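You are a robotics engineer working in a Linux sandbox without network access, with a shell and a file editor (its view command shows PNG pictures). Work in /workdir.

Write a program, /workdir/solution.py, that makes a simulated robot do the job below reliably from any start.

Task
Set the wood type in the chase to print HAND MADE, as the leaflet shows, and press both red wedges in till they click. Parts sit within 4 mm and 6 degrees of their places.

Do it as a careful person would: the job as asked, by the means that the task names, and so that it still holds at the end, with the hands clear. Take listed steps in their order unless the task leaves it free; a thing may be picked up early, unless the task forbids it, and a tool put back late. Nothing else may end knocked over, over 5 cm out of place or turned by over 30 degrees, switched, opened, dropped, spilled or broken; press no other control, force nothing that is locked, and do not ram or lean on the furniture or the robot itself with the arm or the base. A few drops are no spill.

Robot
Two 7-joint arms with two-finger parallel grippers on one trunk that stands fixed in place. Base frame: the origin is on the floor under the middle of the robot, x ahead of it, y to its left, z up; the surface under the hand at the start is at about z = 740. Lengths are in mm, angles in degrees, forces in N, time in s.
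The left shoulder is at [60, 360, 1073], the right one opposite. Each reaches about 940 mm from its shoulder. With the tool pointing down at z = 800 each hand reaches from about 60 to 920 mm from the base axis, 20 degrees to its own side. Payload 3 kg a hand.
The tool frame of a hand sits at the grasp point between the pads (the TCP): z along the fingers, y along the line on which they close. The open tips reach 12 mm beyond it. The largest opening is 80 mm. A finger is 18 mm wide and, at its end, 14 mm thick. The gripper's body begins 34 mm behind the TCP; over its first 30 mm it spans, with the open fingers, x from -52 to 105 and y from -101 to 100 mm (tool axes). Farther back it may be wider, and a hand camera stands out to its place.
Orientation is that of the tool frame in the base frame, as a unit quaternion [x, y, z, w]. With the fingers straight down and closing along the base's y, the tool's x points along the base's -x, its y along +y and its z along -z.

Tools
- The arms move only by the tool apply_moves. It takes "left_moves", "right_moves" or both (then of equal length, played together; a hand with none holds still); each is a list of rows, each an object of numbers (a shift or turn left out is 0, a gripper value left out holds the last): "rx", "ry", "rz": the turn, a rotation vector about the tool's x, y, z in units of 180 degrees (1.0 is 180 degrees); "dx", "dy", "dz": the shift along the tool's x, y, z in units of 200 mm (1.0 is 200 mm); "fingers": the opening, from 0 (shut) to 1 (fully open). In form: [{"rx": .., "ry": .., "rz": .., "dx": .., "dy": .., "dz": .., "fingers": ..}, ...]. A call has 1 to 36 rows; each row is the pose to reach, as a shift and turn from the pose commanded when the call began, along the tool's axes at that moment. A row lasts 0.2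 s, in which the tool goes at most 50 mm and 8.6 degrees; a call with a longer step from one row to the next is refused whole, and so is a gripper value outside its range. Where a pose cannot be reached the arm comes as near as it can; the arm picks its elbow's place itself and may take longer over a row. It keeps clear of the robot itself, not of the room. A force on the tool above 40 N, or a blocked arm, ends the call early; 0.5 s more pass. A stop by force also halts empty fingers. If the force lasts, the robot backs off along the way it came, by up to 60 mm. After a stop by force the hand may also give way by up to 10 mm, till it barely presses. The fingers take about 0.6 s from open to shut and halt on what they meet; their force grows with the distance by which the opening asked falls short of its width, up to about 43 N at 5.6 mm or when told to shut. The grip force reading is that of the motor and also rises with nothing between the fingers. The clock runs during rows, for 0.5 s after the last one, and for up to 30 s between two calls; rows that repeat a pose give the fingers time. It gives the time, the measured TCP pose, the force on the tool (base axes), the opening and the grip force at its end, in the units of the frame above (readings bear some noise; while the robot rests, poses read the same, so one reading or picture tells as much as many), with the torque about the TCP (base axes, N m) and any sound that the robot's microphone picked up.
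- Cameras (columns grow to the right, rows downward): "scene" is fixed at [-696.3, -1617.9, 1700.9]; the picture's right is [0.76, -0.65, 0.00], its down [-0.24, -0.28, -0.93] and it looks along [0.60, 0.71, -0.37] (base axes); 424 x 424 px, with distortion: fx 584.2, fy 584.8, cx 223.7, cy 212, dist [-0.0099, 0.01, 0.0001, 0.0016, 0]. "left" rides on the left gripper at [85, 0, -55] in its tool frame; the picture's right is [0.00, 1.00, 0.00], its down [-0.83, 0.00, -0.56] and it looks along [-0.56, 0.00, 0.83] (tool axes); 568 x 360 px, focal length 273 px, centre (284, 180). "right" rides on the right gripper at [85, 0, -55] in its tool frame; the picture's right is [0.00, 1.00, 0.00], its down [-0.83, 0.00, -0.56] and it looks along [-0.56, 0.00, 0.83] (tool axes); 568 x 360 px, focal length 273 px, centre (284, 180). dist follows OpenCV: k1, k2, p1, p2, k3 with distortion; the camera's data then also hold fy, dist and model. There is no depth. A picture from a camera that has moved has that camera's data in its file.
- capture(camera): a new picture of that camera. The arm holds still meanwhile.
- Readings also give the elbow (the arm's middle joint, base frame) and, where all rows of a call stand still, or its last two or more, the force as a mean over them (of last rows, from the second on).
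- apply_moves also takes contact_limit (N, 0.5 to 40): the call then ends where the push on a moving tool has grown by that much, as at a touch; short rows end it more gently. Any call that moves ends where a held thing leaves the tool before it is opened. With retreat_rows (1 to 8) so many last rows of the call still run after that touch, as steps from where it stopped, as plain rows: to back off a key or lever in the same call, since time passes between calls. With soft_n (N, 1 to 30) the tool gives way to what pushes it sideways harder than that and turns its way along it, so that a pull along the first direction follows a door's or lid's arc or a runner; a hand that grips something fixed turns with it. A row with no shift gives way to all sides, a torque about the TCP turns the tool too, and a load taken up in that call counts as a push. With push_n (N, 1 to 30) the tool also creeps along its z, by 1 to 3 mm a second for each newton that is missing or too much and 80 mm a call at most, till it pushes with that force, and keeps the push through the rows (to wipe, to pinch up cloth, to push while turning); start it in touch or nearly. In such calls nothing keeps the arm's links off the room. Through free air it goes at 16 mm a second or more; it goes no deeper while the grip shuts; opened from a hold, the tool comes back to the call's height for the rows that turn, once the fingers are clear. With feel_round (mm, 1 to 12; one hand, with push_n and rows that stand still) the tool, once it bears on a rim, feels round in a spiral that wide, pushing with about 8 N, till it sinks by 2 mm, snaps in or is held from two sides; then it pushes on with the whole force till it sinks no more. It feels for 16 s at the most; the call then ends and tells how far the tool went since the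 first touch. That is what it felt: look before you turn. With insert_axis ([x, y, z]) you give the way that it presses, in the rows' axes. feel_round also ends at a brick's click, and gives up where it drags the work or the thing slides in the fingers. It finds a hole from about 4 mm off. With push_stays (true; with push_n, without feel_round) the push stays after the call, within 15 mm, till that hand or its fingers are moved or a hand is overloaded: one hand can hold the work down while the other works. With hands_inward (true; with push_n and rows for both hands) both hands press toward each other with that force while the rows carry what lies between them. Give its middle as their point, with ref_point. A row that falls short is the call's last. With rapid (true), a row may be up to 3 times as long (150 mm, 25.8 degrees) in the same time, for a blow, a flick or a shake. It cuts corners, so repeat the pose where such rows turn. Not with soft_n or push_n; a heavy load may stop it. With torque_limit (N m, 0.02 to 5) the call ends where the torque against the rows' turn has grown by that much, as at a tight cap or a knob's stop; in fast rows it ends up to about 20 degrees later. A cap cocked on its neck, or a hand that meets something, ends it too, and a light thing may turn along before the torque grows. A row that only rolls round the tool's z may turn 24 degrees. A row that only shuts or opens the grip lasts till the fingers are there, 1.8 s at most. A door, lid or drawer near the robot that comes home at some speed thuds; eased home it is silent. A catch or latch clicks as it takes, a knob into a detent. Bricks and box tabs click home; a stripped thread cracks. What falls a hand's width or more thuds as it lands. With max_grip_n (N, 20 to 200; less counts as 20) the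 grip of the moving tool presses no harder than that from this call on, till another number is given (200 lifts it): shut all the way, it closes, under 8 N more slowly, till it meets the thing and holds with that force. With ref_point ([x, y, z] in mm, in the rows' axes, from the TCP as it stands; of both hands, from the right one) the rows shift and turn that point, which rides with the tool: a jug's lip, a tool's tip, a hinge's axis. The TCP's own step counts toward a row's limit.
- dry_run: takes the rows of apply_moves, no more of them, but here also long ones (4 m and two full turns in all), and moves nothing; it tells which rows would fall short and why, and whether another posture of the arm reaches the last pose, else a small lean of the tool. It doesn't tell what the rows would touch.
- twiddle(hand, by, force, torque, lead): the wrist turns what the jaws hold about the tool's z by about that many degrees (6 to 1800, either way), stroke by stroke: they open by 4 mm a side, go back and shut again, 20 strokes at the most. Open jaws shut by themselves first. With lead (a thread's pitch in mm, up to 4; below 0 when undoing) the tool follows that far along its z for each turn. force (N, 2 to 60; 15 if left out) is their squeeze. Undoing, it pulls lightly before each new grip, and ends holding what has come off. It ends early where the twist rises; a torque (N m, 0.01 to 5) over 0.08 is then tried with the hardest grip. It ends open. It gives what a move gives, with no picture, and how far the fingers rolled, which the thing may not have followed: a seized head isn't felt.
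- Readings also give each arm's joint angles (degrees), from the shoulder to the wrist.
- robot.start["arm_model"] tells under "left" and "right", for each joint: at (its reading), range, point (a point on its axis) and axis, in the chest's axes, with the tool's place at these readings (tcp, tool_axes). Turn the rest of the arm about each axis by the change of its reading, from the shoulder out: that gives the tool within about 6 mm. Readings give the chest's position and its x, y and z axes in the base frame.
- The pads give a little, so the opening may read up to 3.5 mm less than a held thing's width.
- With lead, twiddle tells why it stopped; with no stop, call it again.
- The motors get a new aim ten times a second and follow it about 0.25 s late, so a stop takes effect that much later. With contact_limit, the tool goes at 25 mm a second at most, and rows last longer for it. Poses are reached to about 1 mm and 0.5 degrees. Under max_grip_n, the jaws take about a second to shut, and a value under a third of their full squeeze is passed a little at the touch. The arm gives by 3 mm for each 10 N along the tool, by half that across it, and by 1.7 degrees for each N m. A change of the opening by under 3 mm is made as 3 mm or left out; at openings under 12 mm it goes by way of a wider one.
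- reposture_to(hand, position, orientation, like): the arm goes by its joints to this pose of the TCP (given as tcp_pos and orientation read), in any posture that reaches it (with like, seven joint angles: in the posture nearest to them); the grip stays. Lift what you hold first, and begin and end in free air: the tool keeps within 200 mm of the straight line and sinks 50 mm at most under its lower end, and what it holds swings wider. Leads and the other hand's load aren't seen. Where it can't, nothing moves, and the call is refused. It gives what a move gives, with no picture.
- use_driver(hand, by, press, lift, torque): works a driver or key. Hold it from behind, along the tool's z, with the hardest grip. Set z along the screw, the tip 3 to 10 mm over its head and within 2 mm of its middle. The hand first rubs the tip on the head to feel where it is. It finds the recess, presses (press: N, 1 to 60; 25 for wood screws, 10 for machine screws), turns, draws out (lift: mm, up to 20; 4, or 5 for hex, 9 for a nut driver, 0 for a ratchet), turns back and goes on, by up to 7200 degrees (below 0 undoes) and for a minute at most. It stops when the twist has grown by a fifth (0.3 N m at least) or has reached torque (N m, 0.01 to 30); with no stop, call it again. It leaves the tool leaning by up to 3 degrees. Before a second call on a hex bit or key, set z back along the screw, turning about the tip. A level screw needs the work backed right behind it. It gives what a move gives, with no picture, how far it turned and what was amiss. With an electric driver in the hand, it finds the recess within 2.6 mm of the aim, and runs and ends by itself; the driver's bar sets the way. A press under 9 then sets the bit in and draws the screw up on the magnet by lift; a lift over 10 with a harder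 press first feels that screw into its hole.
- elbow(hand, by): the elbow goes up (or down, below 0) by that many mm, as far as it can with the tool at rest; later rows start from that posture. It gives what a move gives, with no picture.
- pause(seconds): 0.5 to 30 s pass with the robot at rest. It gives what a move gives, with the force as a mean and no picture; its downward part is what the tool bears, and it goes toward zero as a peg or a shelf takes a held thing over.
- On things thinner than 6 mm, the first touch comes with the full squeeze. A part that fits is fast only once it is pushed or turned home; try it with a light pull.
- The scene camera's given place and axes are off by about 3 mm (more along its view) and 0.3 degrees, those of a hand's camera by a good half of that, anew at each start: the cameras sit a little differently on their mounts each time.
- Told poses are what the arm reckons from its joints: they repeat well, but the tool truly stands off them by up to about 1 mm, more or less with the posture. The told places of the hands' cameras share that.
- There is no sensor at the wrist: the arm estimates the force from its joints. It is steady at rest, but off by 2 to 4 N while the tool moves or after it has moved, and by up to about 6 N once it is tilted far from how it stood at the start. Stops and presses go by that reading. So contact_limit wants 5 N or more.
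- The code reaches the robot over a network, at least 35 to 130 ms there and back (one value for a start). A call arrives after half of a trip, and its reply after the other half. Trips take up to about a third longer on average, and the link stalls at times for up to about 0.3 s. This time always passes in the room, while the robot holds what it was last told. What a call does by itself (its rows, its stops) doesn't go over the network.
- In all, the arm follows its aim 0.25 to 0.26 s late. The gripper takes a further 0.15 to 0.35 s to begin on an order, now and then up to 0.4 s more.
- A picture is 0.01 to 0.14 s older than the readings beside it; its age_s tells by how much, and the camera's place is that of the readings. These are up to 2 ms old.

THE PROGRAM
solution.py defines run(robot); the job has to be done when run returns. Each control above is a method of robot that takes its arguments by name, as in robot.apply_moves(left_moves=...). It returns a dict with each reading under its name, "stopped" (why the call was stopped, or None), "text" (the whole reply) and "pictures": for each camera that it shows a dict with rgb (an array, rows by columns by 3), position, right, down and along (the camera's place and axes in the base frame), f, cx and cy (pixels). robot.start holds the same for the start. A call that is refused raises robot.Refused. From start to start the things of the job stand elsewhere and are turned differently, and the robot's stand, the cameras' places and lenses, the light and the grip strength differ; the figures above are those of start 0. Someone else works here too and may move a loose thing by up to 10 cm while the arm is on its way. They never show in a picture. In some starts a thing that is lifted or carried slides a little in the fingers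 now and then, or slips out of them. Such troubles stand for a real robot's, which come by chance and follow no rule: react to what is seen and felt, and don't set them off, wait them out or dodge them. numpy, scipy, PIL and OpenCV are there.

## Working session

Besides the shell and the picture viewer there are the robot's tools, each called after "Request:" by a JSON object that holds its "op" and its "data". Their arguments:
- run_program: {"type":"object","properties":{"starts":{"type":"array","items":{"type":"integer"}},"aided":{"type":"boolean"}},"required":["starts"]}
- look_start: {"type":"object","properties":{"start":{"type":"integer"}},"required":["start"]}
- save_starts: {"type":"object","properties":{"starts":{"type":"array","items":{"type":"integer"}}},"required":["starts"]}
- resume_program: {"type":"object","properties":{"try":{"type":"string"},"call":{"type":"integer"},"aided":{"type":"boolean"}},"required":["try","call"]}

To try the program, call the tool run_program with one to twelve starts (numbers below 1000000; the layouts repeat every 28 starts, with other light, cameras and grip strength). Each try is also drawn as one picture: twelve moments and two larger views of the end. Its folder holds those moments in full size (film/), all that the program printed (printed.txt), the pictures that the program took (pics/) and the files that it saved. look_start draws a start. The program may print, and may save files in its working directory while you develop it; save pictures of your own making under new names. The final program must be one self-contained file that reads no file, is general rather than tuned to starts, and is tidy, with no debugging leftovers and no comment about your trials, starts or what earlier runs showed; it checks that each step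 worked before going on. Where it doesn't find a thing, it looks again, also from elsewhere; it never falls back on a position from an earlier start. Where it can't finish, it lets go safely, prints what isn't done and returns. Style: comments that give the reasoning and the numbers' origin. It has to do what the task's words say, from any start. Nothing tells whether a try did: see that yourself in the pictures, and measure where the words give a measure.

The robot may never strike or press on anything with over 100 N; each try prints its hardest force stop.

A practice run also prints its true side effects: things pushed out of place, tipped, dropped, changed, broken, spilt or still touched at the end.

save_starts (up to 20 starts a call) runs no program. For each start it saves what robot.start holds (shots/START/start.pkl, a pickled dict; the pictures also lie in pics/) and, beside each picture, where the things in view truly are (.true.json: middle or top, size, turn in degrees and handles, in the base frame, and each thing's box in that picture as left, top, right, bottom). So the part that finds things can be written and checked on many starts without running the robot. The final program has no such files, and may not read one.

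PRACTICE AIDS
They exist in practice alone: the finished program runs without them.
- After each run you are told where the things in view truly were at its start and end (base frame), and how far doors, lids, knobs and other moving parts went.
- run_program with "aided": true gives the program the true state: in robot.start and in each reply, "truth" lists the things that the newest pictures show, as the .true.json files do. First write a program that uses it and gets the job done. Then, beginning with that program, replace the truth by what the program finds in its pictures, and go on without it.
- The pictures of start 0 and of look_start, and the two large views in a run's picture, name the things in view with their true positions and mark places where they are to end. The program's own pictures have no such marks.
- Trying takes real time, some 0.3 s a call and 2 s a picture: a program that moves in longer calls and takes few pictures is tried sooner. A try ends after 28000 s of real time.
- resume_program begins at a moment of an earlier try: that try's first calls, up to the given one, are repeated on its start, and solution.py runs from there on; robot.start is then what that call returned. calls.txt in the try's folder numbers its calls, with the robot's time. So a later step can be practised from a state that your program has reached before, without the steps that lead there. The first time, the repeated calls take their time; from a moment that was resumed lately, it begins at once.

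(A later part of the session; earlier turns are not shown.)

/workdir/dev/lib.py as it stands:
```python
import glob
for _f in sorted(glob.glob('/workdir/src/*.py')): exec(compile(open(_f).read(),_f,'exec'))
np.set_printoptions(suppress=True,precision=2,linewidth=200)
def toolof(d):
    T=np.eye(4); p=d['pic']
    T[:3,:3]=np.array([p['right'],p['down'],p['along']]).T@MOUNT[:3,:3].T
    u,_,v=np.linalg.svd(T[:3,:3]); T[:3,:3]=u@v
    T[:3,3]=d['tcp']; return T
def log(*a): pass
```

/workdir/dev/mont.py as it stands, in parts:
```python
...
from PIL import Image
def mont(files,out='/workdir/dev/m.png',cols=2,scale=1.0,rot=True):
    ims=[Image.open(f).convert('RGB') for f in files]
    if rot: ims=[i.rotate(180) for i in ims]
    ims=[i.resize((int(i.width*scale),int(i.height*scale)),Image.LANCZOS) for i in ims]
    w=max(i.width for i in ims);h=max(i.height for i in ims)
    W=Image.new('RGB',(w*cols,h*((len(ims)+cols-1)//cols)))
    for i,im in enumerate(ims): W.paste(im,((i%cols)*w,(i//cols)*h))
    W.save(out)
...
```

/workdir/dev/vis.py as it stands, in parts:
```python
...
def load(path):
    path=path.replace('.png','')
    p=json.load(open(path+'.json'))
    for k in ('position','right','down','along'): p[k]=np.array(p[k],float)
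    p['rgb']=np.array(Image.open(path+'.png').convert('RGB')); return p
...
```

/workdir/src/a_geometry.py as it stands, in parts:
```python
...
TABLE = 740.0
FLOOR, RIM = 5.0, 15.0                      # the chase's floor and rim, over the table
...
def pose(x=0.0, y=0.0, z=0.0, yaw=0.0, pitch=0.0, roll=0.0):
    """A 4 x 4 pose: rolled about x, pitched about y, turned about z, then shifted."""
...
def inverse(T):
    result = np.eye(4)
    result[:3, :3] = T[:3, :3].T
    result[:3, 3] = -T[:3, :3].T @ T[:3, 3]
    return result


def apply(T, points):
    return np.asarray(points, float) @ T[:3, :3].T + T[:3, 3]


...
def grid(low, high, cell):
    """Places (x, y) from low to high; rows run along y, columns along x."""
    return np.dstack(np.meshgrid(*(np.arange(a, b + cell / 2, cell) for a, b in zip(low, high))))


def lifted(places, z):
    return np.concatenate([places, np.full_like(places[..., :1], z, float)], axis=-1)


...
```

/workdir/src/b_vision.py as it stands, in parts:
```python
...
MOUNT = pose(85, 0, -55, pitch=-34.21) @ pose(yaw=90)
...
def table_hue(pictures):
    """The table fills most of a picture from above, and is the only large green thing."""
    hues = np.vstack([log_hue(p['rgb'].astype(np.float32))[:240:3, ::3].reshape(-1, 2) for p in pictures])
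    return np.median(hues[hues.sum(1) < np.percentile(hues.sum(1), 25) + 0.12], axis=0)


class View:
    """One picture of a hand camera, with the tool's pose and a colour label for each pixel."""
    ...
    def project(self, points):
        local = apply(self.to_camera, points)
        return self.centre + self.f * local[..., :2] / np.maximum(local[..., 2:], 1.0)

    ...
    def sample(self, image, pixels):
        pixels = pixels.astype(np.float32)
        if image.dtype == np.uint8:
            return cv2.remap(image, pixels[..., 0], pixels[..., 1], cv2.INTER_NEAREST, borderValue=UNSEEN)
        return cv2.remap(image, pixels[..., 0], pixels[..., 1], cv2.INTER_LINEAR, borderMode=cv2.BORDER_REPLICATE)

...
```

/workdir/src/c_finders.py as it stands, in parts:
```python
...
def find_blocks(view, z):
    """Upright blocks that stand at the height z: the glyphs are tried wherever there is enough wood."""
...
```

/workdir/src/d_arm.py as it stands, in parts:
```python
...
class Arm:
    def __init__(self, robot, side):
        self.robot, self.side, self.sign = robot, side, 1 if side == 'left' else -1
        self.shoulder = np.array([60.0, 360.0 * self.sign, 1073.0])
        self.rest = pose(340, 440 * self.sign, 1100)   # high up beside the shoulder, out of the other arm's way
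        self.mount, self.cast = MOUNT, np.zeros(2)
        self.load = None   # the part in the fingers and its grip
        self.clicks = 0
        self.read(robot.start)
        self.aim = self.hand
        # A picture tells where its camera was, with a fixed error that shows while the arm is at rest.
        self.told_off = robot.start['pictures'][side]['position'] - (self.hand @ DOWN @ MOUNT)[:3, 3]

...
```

Request:
{"op": "run_program", "data": {"starts": [1008,1009,1010,1011,1012,1013,1014]}}

```text
start 1008: the program ran to its end; ended at 452 s after 301 calls; force stops 0; side effects: none; picture: runs/022_start1008/film.png
truly, at the start (base frame, mm): iron chase middle [589.0, -19.0, 747.0], turned -94.0 degrees; letter h block middle [372.0, 278.0, 752.0], turned 81.0 degrees; letter a block middle [421.0, -34.0, 752.0], turned -63.0 degrees; letter n block middle [658.0, 213.0, 752.0], turned 98.0 degrees; letter d block middle [771.0, -185.0, 752.0], turned 94.0 degrees; leaf block middle [713.0, 91.0, 752.0], turned 170.0 degrees; leaf block middle [432.0, -203.0, 752.0], turned -156.0 degrees; letter m block middle [713.0, -302.0, 752.0], turned 81.0 degrees; letter a block middle [544.0, 154.0, 752.0], turned 155.0 degrees; letter d block middle [771.0, 27.0, 752.0], turned 156.0 degrees; letter e block middle [735.0, 228.0, 752.0], turned -137.0 degrees; spacing bar middle [492.0, 423.0, 749.0], turned -17.0 degrees; spacing bar middle [624.0, 343.0, 749.0], turned 16.0 degrees; side stick middle [631.0, -209.0, 749.0], turned -171.0 degrees; locking wedge middle [780.0, -248.0, 750.0], turned -60.0 degrees; locking wedge middle [489.0, -235.0, 750.0], turned -162.0 degrees
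truly, at the end (base frame, mm): iron chase middle [589.0, -20.0, 747.0], turned -94.0 degrees; letter h block middle [632.0, -69.0, 757.0], turned 86.0 degrees; letter a block middle [633.0, -41.0, 757.0], turned -94.0 degrees; letter n block middle [635.0, -13.0, 757.0], turned 86.0 degrees; letter d block middle [581.0, 18.0, 757.0], turned -94.0 degrees; leaf block middle [639.0, 43.0, 757.0], turned -94.0 degrees; leaf block middle [576.0, -66.0, 757.0], turned -94.0 degrees; letter m block middle [577.0, -38.0, 757.0], turned -94.0 degrees; letter a block middle [579.0, -10.0, 757.0], turned -94.0 degrees; letter d block middle [637.0, 15.0, 757.0], turned -94.0 degrees; letter e block middle [583.0, 46.0, 757.0], turned -93.0 degrees; spacing bar middle [550.0, -8.0, 754.0], turned -93.0 degrees; spacing bar middle [607.0, -11.0, 754.0], turned -94.0 degrees; side stick middle [585.0, -90.0, 754.0], turned 176.0 degrees; locking wedge middle [530.0, -47.0, 756.0], turned -94.0 degrees; locking wedge middle [535.0, 33.0, 756.0], turned -94.0 degrees
Both wedges have clicked. All is in place.

start 1009: the program ran to its end; ended at 534 s after 360 calls; force stops 0; side effects: none; picture: runs/022_start1009/film.png
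truly, at the start (base frame, mm): iron chase middle [577.0, -14.0, 747.0], turned -91.0 degrees; letter h block middle [667.0, -169.0, 752.0], turned 0.0 degrees; letter a block middle [862.0, -309.0, 752.0], turned -90.0 degrees; letter n block middle [765.0, 13.0, 752.0], turned -89.0 degrees; letter d block middle [544.0, -403.0, 752.0], turned -124.0 degrees; leaf block middle [501.0, 295.0, 752.0], turned -62.0 degrees; leaf block middle [442.0, -163.0, 752.0], turned -111.0 degrees; letter m block middle [544.0, -212.0, 752.0], turned -157.0 degrees; letter a block middle [378.0, 121.0, 752.0], turned 98.0 degrees; letter d block middle [419.0, -22.0, 752.0], turned 60.0 degrees; letter e block middle [577.0, 230.0, 752.0], turned 89.0 degrees; spacing bar middle [710.0, 170.0, 749.0], turned 85.0 degrees; spacing bar middle [677.0, 399.0, 749.0], turned -123.0 degrees; side stick middle [742.0, -181.0, 749.0], turned 79.0 degrees; locking wedge middle [735.0, -282.0, 750.0], turned -170.0 degrees; locking wedge middle [681.0, -376.0, 750.0], turned 83.0 degrees
truly, at the end (base frame, mm): iron chase middle [577.0, -15.0, 747.0], turned -91.0 degrees; letter h block middle [622.0, -63.0, 757.0], turned 89.0 degrees; letter a block middle [567.0, -6.0, 757.0], turned -91.0 degrees; letter n block middle [623.0, -7.0, 757.0], turned -91.0 degrees; letter d block middle [624.0, 21.0, 757.0], turned -91.0 degrees; leaf block middle [566.0, -62.0, 757.0], turned -91.0 degrees; leaf block middle [624.0, 49.0, 757.0], turned -91.0 degrees; letter m block middle [567.0, -34.0, 757.0], turned -91.0 degrees; letter a block middle [623.0, -35.0, 757.0], turned -91.0 degrees; letter d block middle [568.0, 22.0, 757.0], turned -91.0 degrees; letter e block middle [568.0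, 50.0, 757.0], turned -91.0 degrees; spacing bar middle [595.0, -6.0, 754.0], turned 89.0 degrees; spacing bar middle [539.0, -5.0, 754.0], turned -91.0 degrees; side stick middle [576.0, -86.0, 754.0], turned -1.0 degrees; locking wedge middle [521.0, 35.0, 756.0], turned -92.0 degrees; locking wedge middle [520.0, -45.0, 756.0], turned 89.0 degrees
Both wedges have clicked. All is in place.

start 1010: the program ran to its end; ended at 497 s after 333 calls; force stops 0; side effects: none; picture: runs/022_start1010/film.png
truly, at the start (base frame, mm): iron chase middle [585.0, -100.0, 747.0], turned -90.0 degrees; letter h block middle [649.0, 222.0, 752.0], turned 179.0 degrees; letter a block middle [698.0, -333.0, 752.0], turned -69.0 degrees; letter n block middle [550.0, -252.0, 752.0], turned -105.0 degrees; letter d block middle [380.0, -310.0, 752.0], turned -156.0 degrees; leaf block middle [503.0, 91.0, 752.0], turned 155.0 degrees; leaf block middle [364.0, -171.0, 752.0], turned -91.0 degrees; letter m block middle [417.0, -71.0, 752.0], turned -176.0 degrees; letter a block middle [484.0, 258.0, 752.0], turned 112.0 degrees; letter d block middle [466.0, -169.0, 752.0], turned 23.0 degrees; letter e block middle [751.0, -56.0, 752.0], turned -67.0 degrees; spacing bar middle [732.0, 189.0, 749.0], turned 92.0 degrees; spacing bar middle [851.0, 209.0, 749.0], turned -121.0 degrees; side stick middle [763.0, -397.0, 749.0], turned 165.0 degrees; locking wedge middle [771.0, 46.0, 750.0], turned 47.0 degrees; locking wedge middle [661.0, -275.0, 750.0], turned 164.0 degrees
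truly, at the end (base frame, mm): iron chase middle [585.0, -101.0, 747.0], turned -90.0 degrees; letter h block middle [631.0, -149.0, 757.0], turned 90.0 degrees; letter a block middle [631.0, -121.0, 757.0], turned -90.0 degrees; letter n block middle [631.0, -93.0, 757.0], turned -90.0 degrees; letter d block middle [575.0, -65.0, 757.0], turned -90.0 degrees; leaf block middle [630.0, -37.0, 757.0], turned -90.0 degrees; leaf block middle [575.0, -149.0, 757.0], turned -90.0 degrees; letter m block middle [575.0, -121.0, 757.0], turned -90.0 degrees; letter a block middle [575.0, -93.0, 757.0], turned -90.0 degrees; letter d block middle [631.0, -65.0, 757.0], turned -90.0 degrees; letter e block middle [574.0, -37.0, 757.0], turned -90.0 degrees; spacing bar middle [603.0, -93.0, 754.0], turned 90.0 degrees; spacing bar middle [546.0, -93.0, 754.0], turned 90.0 degrees; side stick middle [586.0, -172.0, 754.0], turned -180.0 degrees; locking wedge middle [528.0, -133.0, 756.0], turned 90.0 degrees; locking wedge middle [528.0, -53.0, 756.0], turned 90.0 degrees
Both wedges have clicked. All is in place.

start 1011: the program ran to its end; ended at 638 s after 408 calls; force stops 0; side effects: none; picture: runs/022_start1011/film.png
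truly, at the start (base frame, mm): iron chase middle [487.0, -80.0, 747.0], turned 77.0 degrees; letter h block middle [830.0, 200.0, 752.0], turned 91.0 degrees; letter a block middle [642.0, -348.0, 752.0], turned -129.0 degrees; letter n block middle [706.0, 279.0, 752.0], turned -127.0 degrees; letter d block middle [563.0, -533.0, 752.0], turned 100.0 degrees; leaf block middle [368.0, 204.0, 752.0], turned -54.0 degrees; leaf block middle [631.0, -459.0, 752.0], turned -21.0 degrees; letter m block middle [687.0, -270.0, 752.0], turned 84.0 degrees; letter a block middle [504.0, 147.0, 752.0], turned -11.0 degrees; letter d block middle [760.0, -126.0, 752.0], turned -132.0 degrees; letter e block middle [437.0, 88.0, 752.0], turned -77.0 degrees; spacing bar middle [718.0, 204.0, 749.0], turned 159.0 degrees; spacing bar middle [654.0, -73.0, 749.0], turned -83.0 degrees; side stick middle [754.0, -383.0, 749.0], turned -102.0 degrees; locking wedge middle [720.0, -22.0, 750.0], turned 101.0 degrees; locking wedge middle [630.0, -241.0, 750.0], turned 59.0 degrees
truly, at the end (base frame, mm): iron chase middle [487.0, -80.0, 747.0], turned 77.0 degrees; letter h block middle [453.0, -25.0, 757.0], turned 77.0 degrees; letter a block middle [495.0, -91.0, 757.0], turned 77.0 degrees; letter n block middle [441.0, -79.0, 757.0], turned -103.0 degrees; letter d block middle [434.0, -106.0, 757.0], turned 77.0 degrees; leaf block middle [508.0, -37.0, 757.0], turned 77.0 degrees; leaf block middle [428.0, -134.0, 757.0], turned 77.0 degrees; letter m block middle [501.0, -64.0, 757.0], turned 77.0 degrees; letter a block middle [447.0, -52.0, 757.0], turned 77.0 degrees; letter d block middle [489.0, -119.0, 757.0], turned 77.0 degrees; letter e block middle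 [483.0, -146.0, 757.0], turned 77.0 degrees; spacing bar middle [523.0, -98.0, 754.0], turned 77.0 degrees; spacing bar middle [468.0, -85.0, 754.0], turned -103.0 degrees; side stick middle [503.0, -11.0, 754.0], turned -13.0 degrees; locking wedge middle [550.0, -62.0, 756.0], turned 77.0 degrees; locking wedge middle [532.0, -140.0, 756.0], turned 77.0 degrees
Both wedges have clicked. All is in place.

start 1012: the program ran to its end; ended at 525 s after 341 calls; force stops 0; side effects: none; picture: runs/022_start1012/film.png
truly, at the start (base frame, mm): iron chase middle [511.0, 44.0, 747.0], turned 139.0 degrees; letter h block middle [616.0, 293.0, 752.0], turned 53.0 degrees; letter a block middle [808.0, -178.0, 752.0], turned -2.0 degrees; letter n block middle [729.0, 258.0, 752.0], turned -165.0 degrees; letter d block middle [825.0, -44.0, 752.0], turned 159.0 degrees; leaf block middle [785.0, 390.0, 752.0], turned 29.0 degrees; leaf block middle [730.0, -55.0, 752.0], turned -92.0 degrees; letter m block middle [764.0, -380.0, 752.0], turned -93.0 degrees; letter a block middle [588.0, 391.0, 752.0], turned 158.0 degrees; letter d block middle [698.0, -111.0, 752.0], turned -37.0 degrees; letter e block middle [791.0, 245.0, 752.0], turned 167.0 degrees; spacing bar middle [871.0, 306.0, 749.0], turned -8.0 degrees; spacing bar middle [768.0, 34.0, 749.0], turned -15.0 degrees; side stick middle [850.0, -295.0, 749.0], turned -93.0 degrees; locking wedge middle [720.0, -241.0, 750.0], turned 128.0 degrees; locking wedge middle [697.0, -331.0, 750.0], turned 179.0 degrees
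truly, at the end (base frame, mm): iron chase middle [511.0, 44.0, 747.0], turned 139.0 degrees; letter h block middle [445.0, 41.0, 757.0], turned -41.0 degrees; letter a block middle [524.0, 46.0, 757.0], turned 139.0 degrees; letter n block middle [487.0, 4.0, 757.0], turned 139.0 degrees; letter d block middle [545.0, 27.0, 757.0], turned 139.0 degrees; leaf block middle [482.0, 83.0, 757.0], turned 139.0 degrees; leaf block middle [529.0, -33.0, 757.0], turned 139.0 degrees; letter m block middle [503.0, 65.0, 757.0], turned 139.0 degrees; letter a block middle [466.0, 23.0, 757.0], turned 139.0 degrees; letter d block middle [508.0, -15.0, 757.0], turned 139.0 degrees; letter e block middle [566.0, 9.0, 757.0], turned 139.0 degrees; spacing bar middle [543.0, 66.0, 754.0], turned 138.0 degrees; spacing bar middle [505.0, 25.0, 754.0], turned -42.0 degrees; side stick middle [457.0, 91.0, 754.0], turned 49.0 degrees; locking wedge middle [585.0, 54.0, 756.0], turned -42.0 degrees; locking wedge middle [525.0, 107.0, 756.0], turned -42.0 degrees
Both wedges have clicked. All is in place.

start 1013: the program ran to its end; ended at 483 s after 323 calls; force stops 0; side effects: none; picture: runs/022_start1013/film.png
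truly, at the start (base frame, mm): iron chase middle [438.0, 176.0, 747.0], turned -178.0 degrees; letter h block middle [684.0, 153.0, 752.0], turned -4.0 degrees; letter a block middle [763.0, -20.0, 752.0], turned 162.0 degrees; letter n block middle [417.0, 309.0, 752.0], turned -17.0 degrees; letter d block middle [535.0, -55.0, 752.0], turned -77.0 degrees; leaf block middle [486.0, 406.0, 752.0], turned -178.0 degrees; leaf block middle [564.0, -129.0, 752.0], turned -73.0 degrees; letter m block middle [690.0, -8.0, 752.0], turned -167.0 degrees; letter a block middle [641.0, 308.0, 752.0], turned 14.0 degrees; letter d block middle [370.0, -126.0, 752.0], turned -105.0 degrees; letter e block middle [791.0, 146.0, 752.0], turned -14.0 degrees; spacing bar middle [690.0, 396.0, 749.0], turned 163.0 degrees; spacing bar middle [754.0, 287.0, 749.0], turned 172.0 degrees; side stick middle [737.0, -197.0, 749.0], turned 66.0 degrees; locking wedge middle [652.0, 67.0, 750.0], turned -17.0 degrees; locking wedge middle [575.0, 80.0, 750.0], turned -58.0 degrees
truly, at the end (base frame, mm): iron chase middle [438.0, 174.0, 747.0], turned -178.0 degrees; letter h block middle [393.0, 127.0, 757.0], turned 2.0 degrees; letter a block middle [447.0, 185.0, 757.0], turned -178.0 degrees; letter n block middle [449.0, 129.0, 757.0], turned 2.0 degrees; letter d block middle [477.0, 130.0, 757.0], turned -178.0 degrees; leaf block middle [505.0, 130.0, 757.0], turned -178.0 degrees; leaf block middle [391.0, 183.0, 757.0], turned -178.0 degrees; letter m block middle [419.0, 184.0, 757.0], turned -178.0 degrees; letter a block middle [421.0, 128.0, 757.0], turned -178.0 degrees; letter d block middle [475.0, 186.0, 757.0], turned -178.0 degrees; letter e block middle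 [503.0, 187.0, 757.0], turned -178.0 degrees; spacing bar middle [446.0, 213.0, 754.0], turned 2.0 degrees; spacing bar middle [448.0, 157.0, 754.0], turned -178.0 degrees; side stick middle [367.0, 172.0, 754.0], turned 92.0 degrees; locking wedge middle [405.0, 230.0, 756.0], turned 1.0 degrees; locking wedge middle [485.0, 233.0, 756.0], turned 2.0 degrees
Both wedges have clicked. All is in place.

start 1014: the program ran to its end; ended at 527 s after 350 calls; force stops 0; side effects: none; picture: runs/022_start1014/film.png
truly, at the start (base frame, mm): iron chase middle [621.0, -55.0, 747.0], turned -89.0 degrees; letter h block middle [492.0, 93.0, 752.0], turned -72.0 degrees; letter a block middle [660.0, -420.0, 752.0], turned -117.0 degrees; letter n block middle [576.0, 169.0, 752.0], turned 96.0 degrees; letter d block middle [748.0, -424.0, 752.0], turned -116.0 degrees; leaf block middle [621.0, 299.0, 752.0], turned -119.0 degrees; leaf block middle [598.0, -254.0, 752.0], turned 146.0 degrees; letter m block middle [747.0, -330.0, 752.0], turned 177.0 degrees; letter a block middle [834.0, 341.0, 752.0], turned -96.0 degrees; letter d block middle [521.0, -330.0, 752.0], turned 158.0 degrees; letter e block middle [471.0, -10.0, 752.0], turned -150.0 degrees; spacing bar middle [903.0, 232.0, 749.0], turned 76.0 degrees; spacing bar middle [790.0, 154.0, 749.0], turned 115.0 degrees; side stick middle [791.0, -210.0, 749.0], turned 101.0 degrees; locking wedge middle [743.0, 40.0, 750.0], turned -66.0 degrees; locking wedge middle [675.0, -302.0, 750.0], turned -63.0 degrees
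truly, at the end (base frame, mm): iron chase middle [621.0, -55.0, 747.0], turned -88.0 degrees; letter h block middle [668.0, -101.0, 757.0], turned -88.0 degrees; letter a block middle [668.0, -73.0, 757.0], turned -88.0 degrees; letter n block middle [667.0, -45.0, 757.0], turned 92.0 degrees; letter d block middle [610.0, -19.0, 757.0], turned -88.0 degrees; leaf block middle [612.0, -103.0, 757.0], turned -88.0 degrees; leaf block middle [665.0, 11.0, 757.0], turned -88.0 degrees; letter m block middle [612.0, -75.0, 757.0], turned -88.0 degrees; letter a block middle [611.0, -47.0, 757.0], turned -88.0 degrees; letter d block middle [666.0, -17.0, 757.0], turned -88.0 degrees; letter e block middle [609.0, 9.0, 757.0], turned -88.0 degrees; spacing bar middle [583.0, -47.0, 754.0], turned 92.0 degrees; spacing bar middle [639.0, -46.0, 754.0], turned 92.0 degrees; side stick middle [623.0, -126.0, 754.0], turned -179.0 degrees; locking wedge middle [563.0, -7.0, 756.0], turned -87.0 degrees; locking wedge middle [565.0, -87.0, 756.0], turned -89.0 degrees
Both wedges have clicked. All is in place.
```

```bash
cd /workdir; ls runs/022_start1012 runs/022_start1012/film; head -5 runs/022_start1012/calls.txt | cut -c1-250; cat runs/022_start1012/printed.txt
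```

```text
runs/022_start1012:
calls.txt
film
film.png
pics
printed.txt
solution.py

runs/022_start1012/film:
00_0s.png
01_25s.png
02_60s.png
03_86s.png
04_113s.png
05_146s.png
06_186s.png
07_230s.png
08_284s.png
09_355s.png
10_440s.png
11_525s.png
1 1.9 s reposture_to
2 3.3 s reposture_to
3 4.6 s apply_moves
4 4.7 s capture
5 7.0 s apply_moves
Both wedges have clicked. All is in place.
```

View /workdir/runs/022_start1012/film.png

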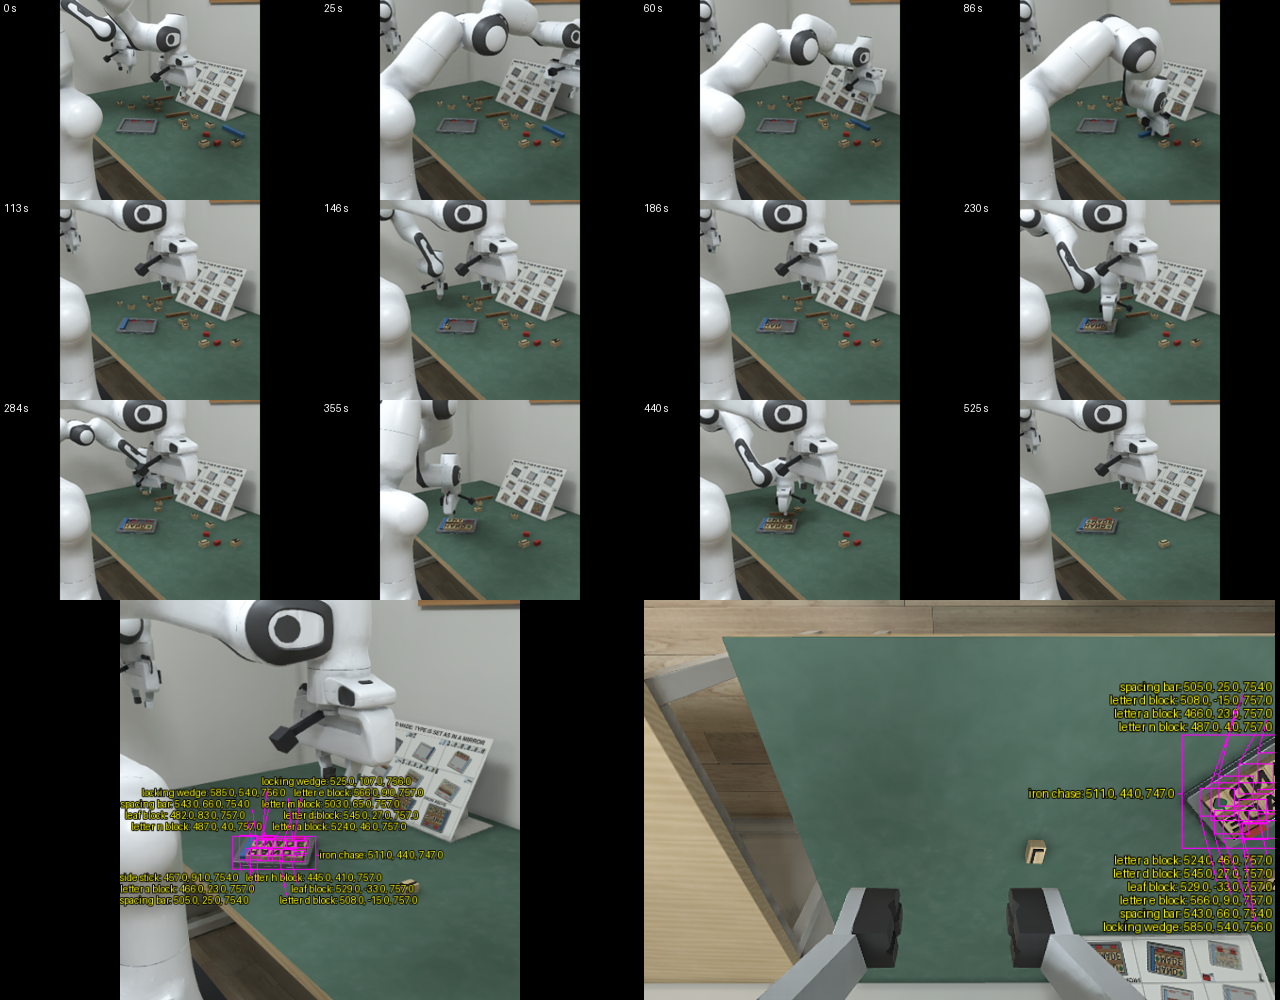

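```bash
cd /workdir && ls runs/022_start1012/pics | tail -4; cat runs/022_start1012/pics/$(ls runs/022_start1012/pics | grep json | tail -1) | head -c 500; cat > dev/ends.py <<'E'
# ends.py NNN : the last hand picture of each try, rectified to the chase as the leaflet shows it from above
from lib import *
import json,sys,os
ims=[]
for d in sorted(sum((glob.glob('/workdir/runs/%s_*'%b) for b in sys.argv[1:]),[])):
    f=sorted(glob.glob(d+'/pics/*.png'),key=lambda f:int(os.path.basename(f).split('_')[0]))[-1]
    j=json.load(open(f[:-4]+'.json')); j['rgb']=cv2.imread(f)[...,::-1].copy()
    cam=pose(*j['position']); cam[:3,:3]=Rotation.from_matrix(np.array([j['right'],j['down'],j['along']]).T).as_matrix()
    v=View(j,cam@inverse(MOUNT),MOUNT,80,table_hue([j]))
    B=find_blocks(v,TABLE+FLOOR); M=[b for b in B if b.name=='M'][0]; C=M.T@pose(-20,10,-FLOOR)
    g=grid((-105,-90),(105,90),0.66)[::-1]
    im=v.sample(v.rgb,v.project(apply(C,lifted(g,25)))); im=np.ascontiguousarray(np.uint8(np.clip(im*(120/im.mean()),0,255)))
    cv2.putText(im,d.split('start')[-1],(2,14),0,0.5,(255,255,0),1); ims.append(im)
h,w=ims[0].shape[:2]; W=np.zeros((h*((len(ims)+3)//4),w*4,3),np.uint8)
for n,i in enumerate(ims): W[n//4*h:n//4*h+h,n%4*w:n%4*w+w]=i
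cv2.imwrite('/workdir/dev/m.png',W[...,::-1])
E
cd dev && python3 ends.py 022
```

```text
377_right.json
377_right.png
383_left.json
383_left.png
{"position": [387.9, 44.4, 970.2], "right": [0.5699, 0.8217, 0.0026], "down": [0.6981, -0.4859, 0.5259], "along": [0.4334, -0.2979, -0.8505], "f": 273.1, "cx": 284.0, "cy": 180.0, "age_s": 0.033}
```

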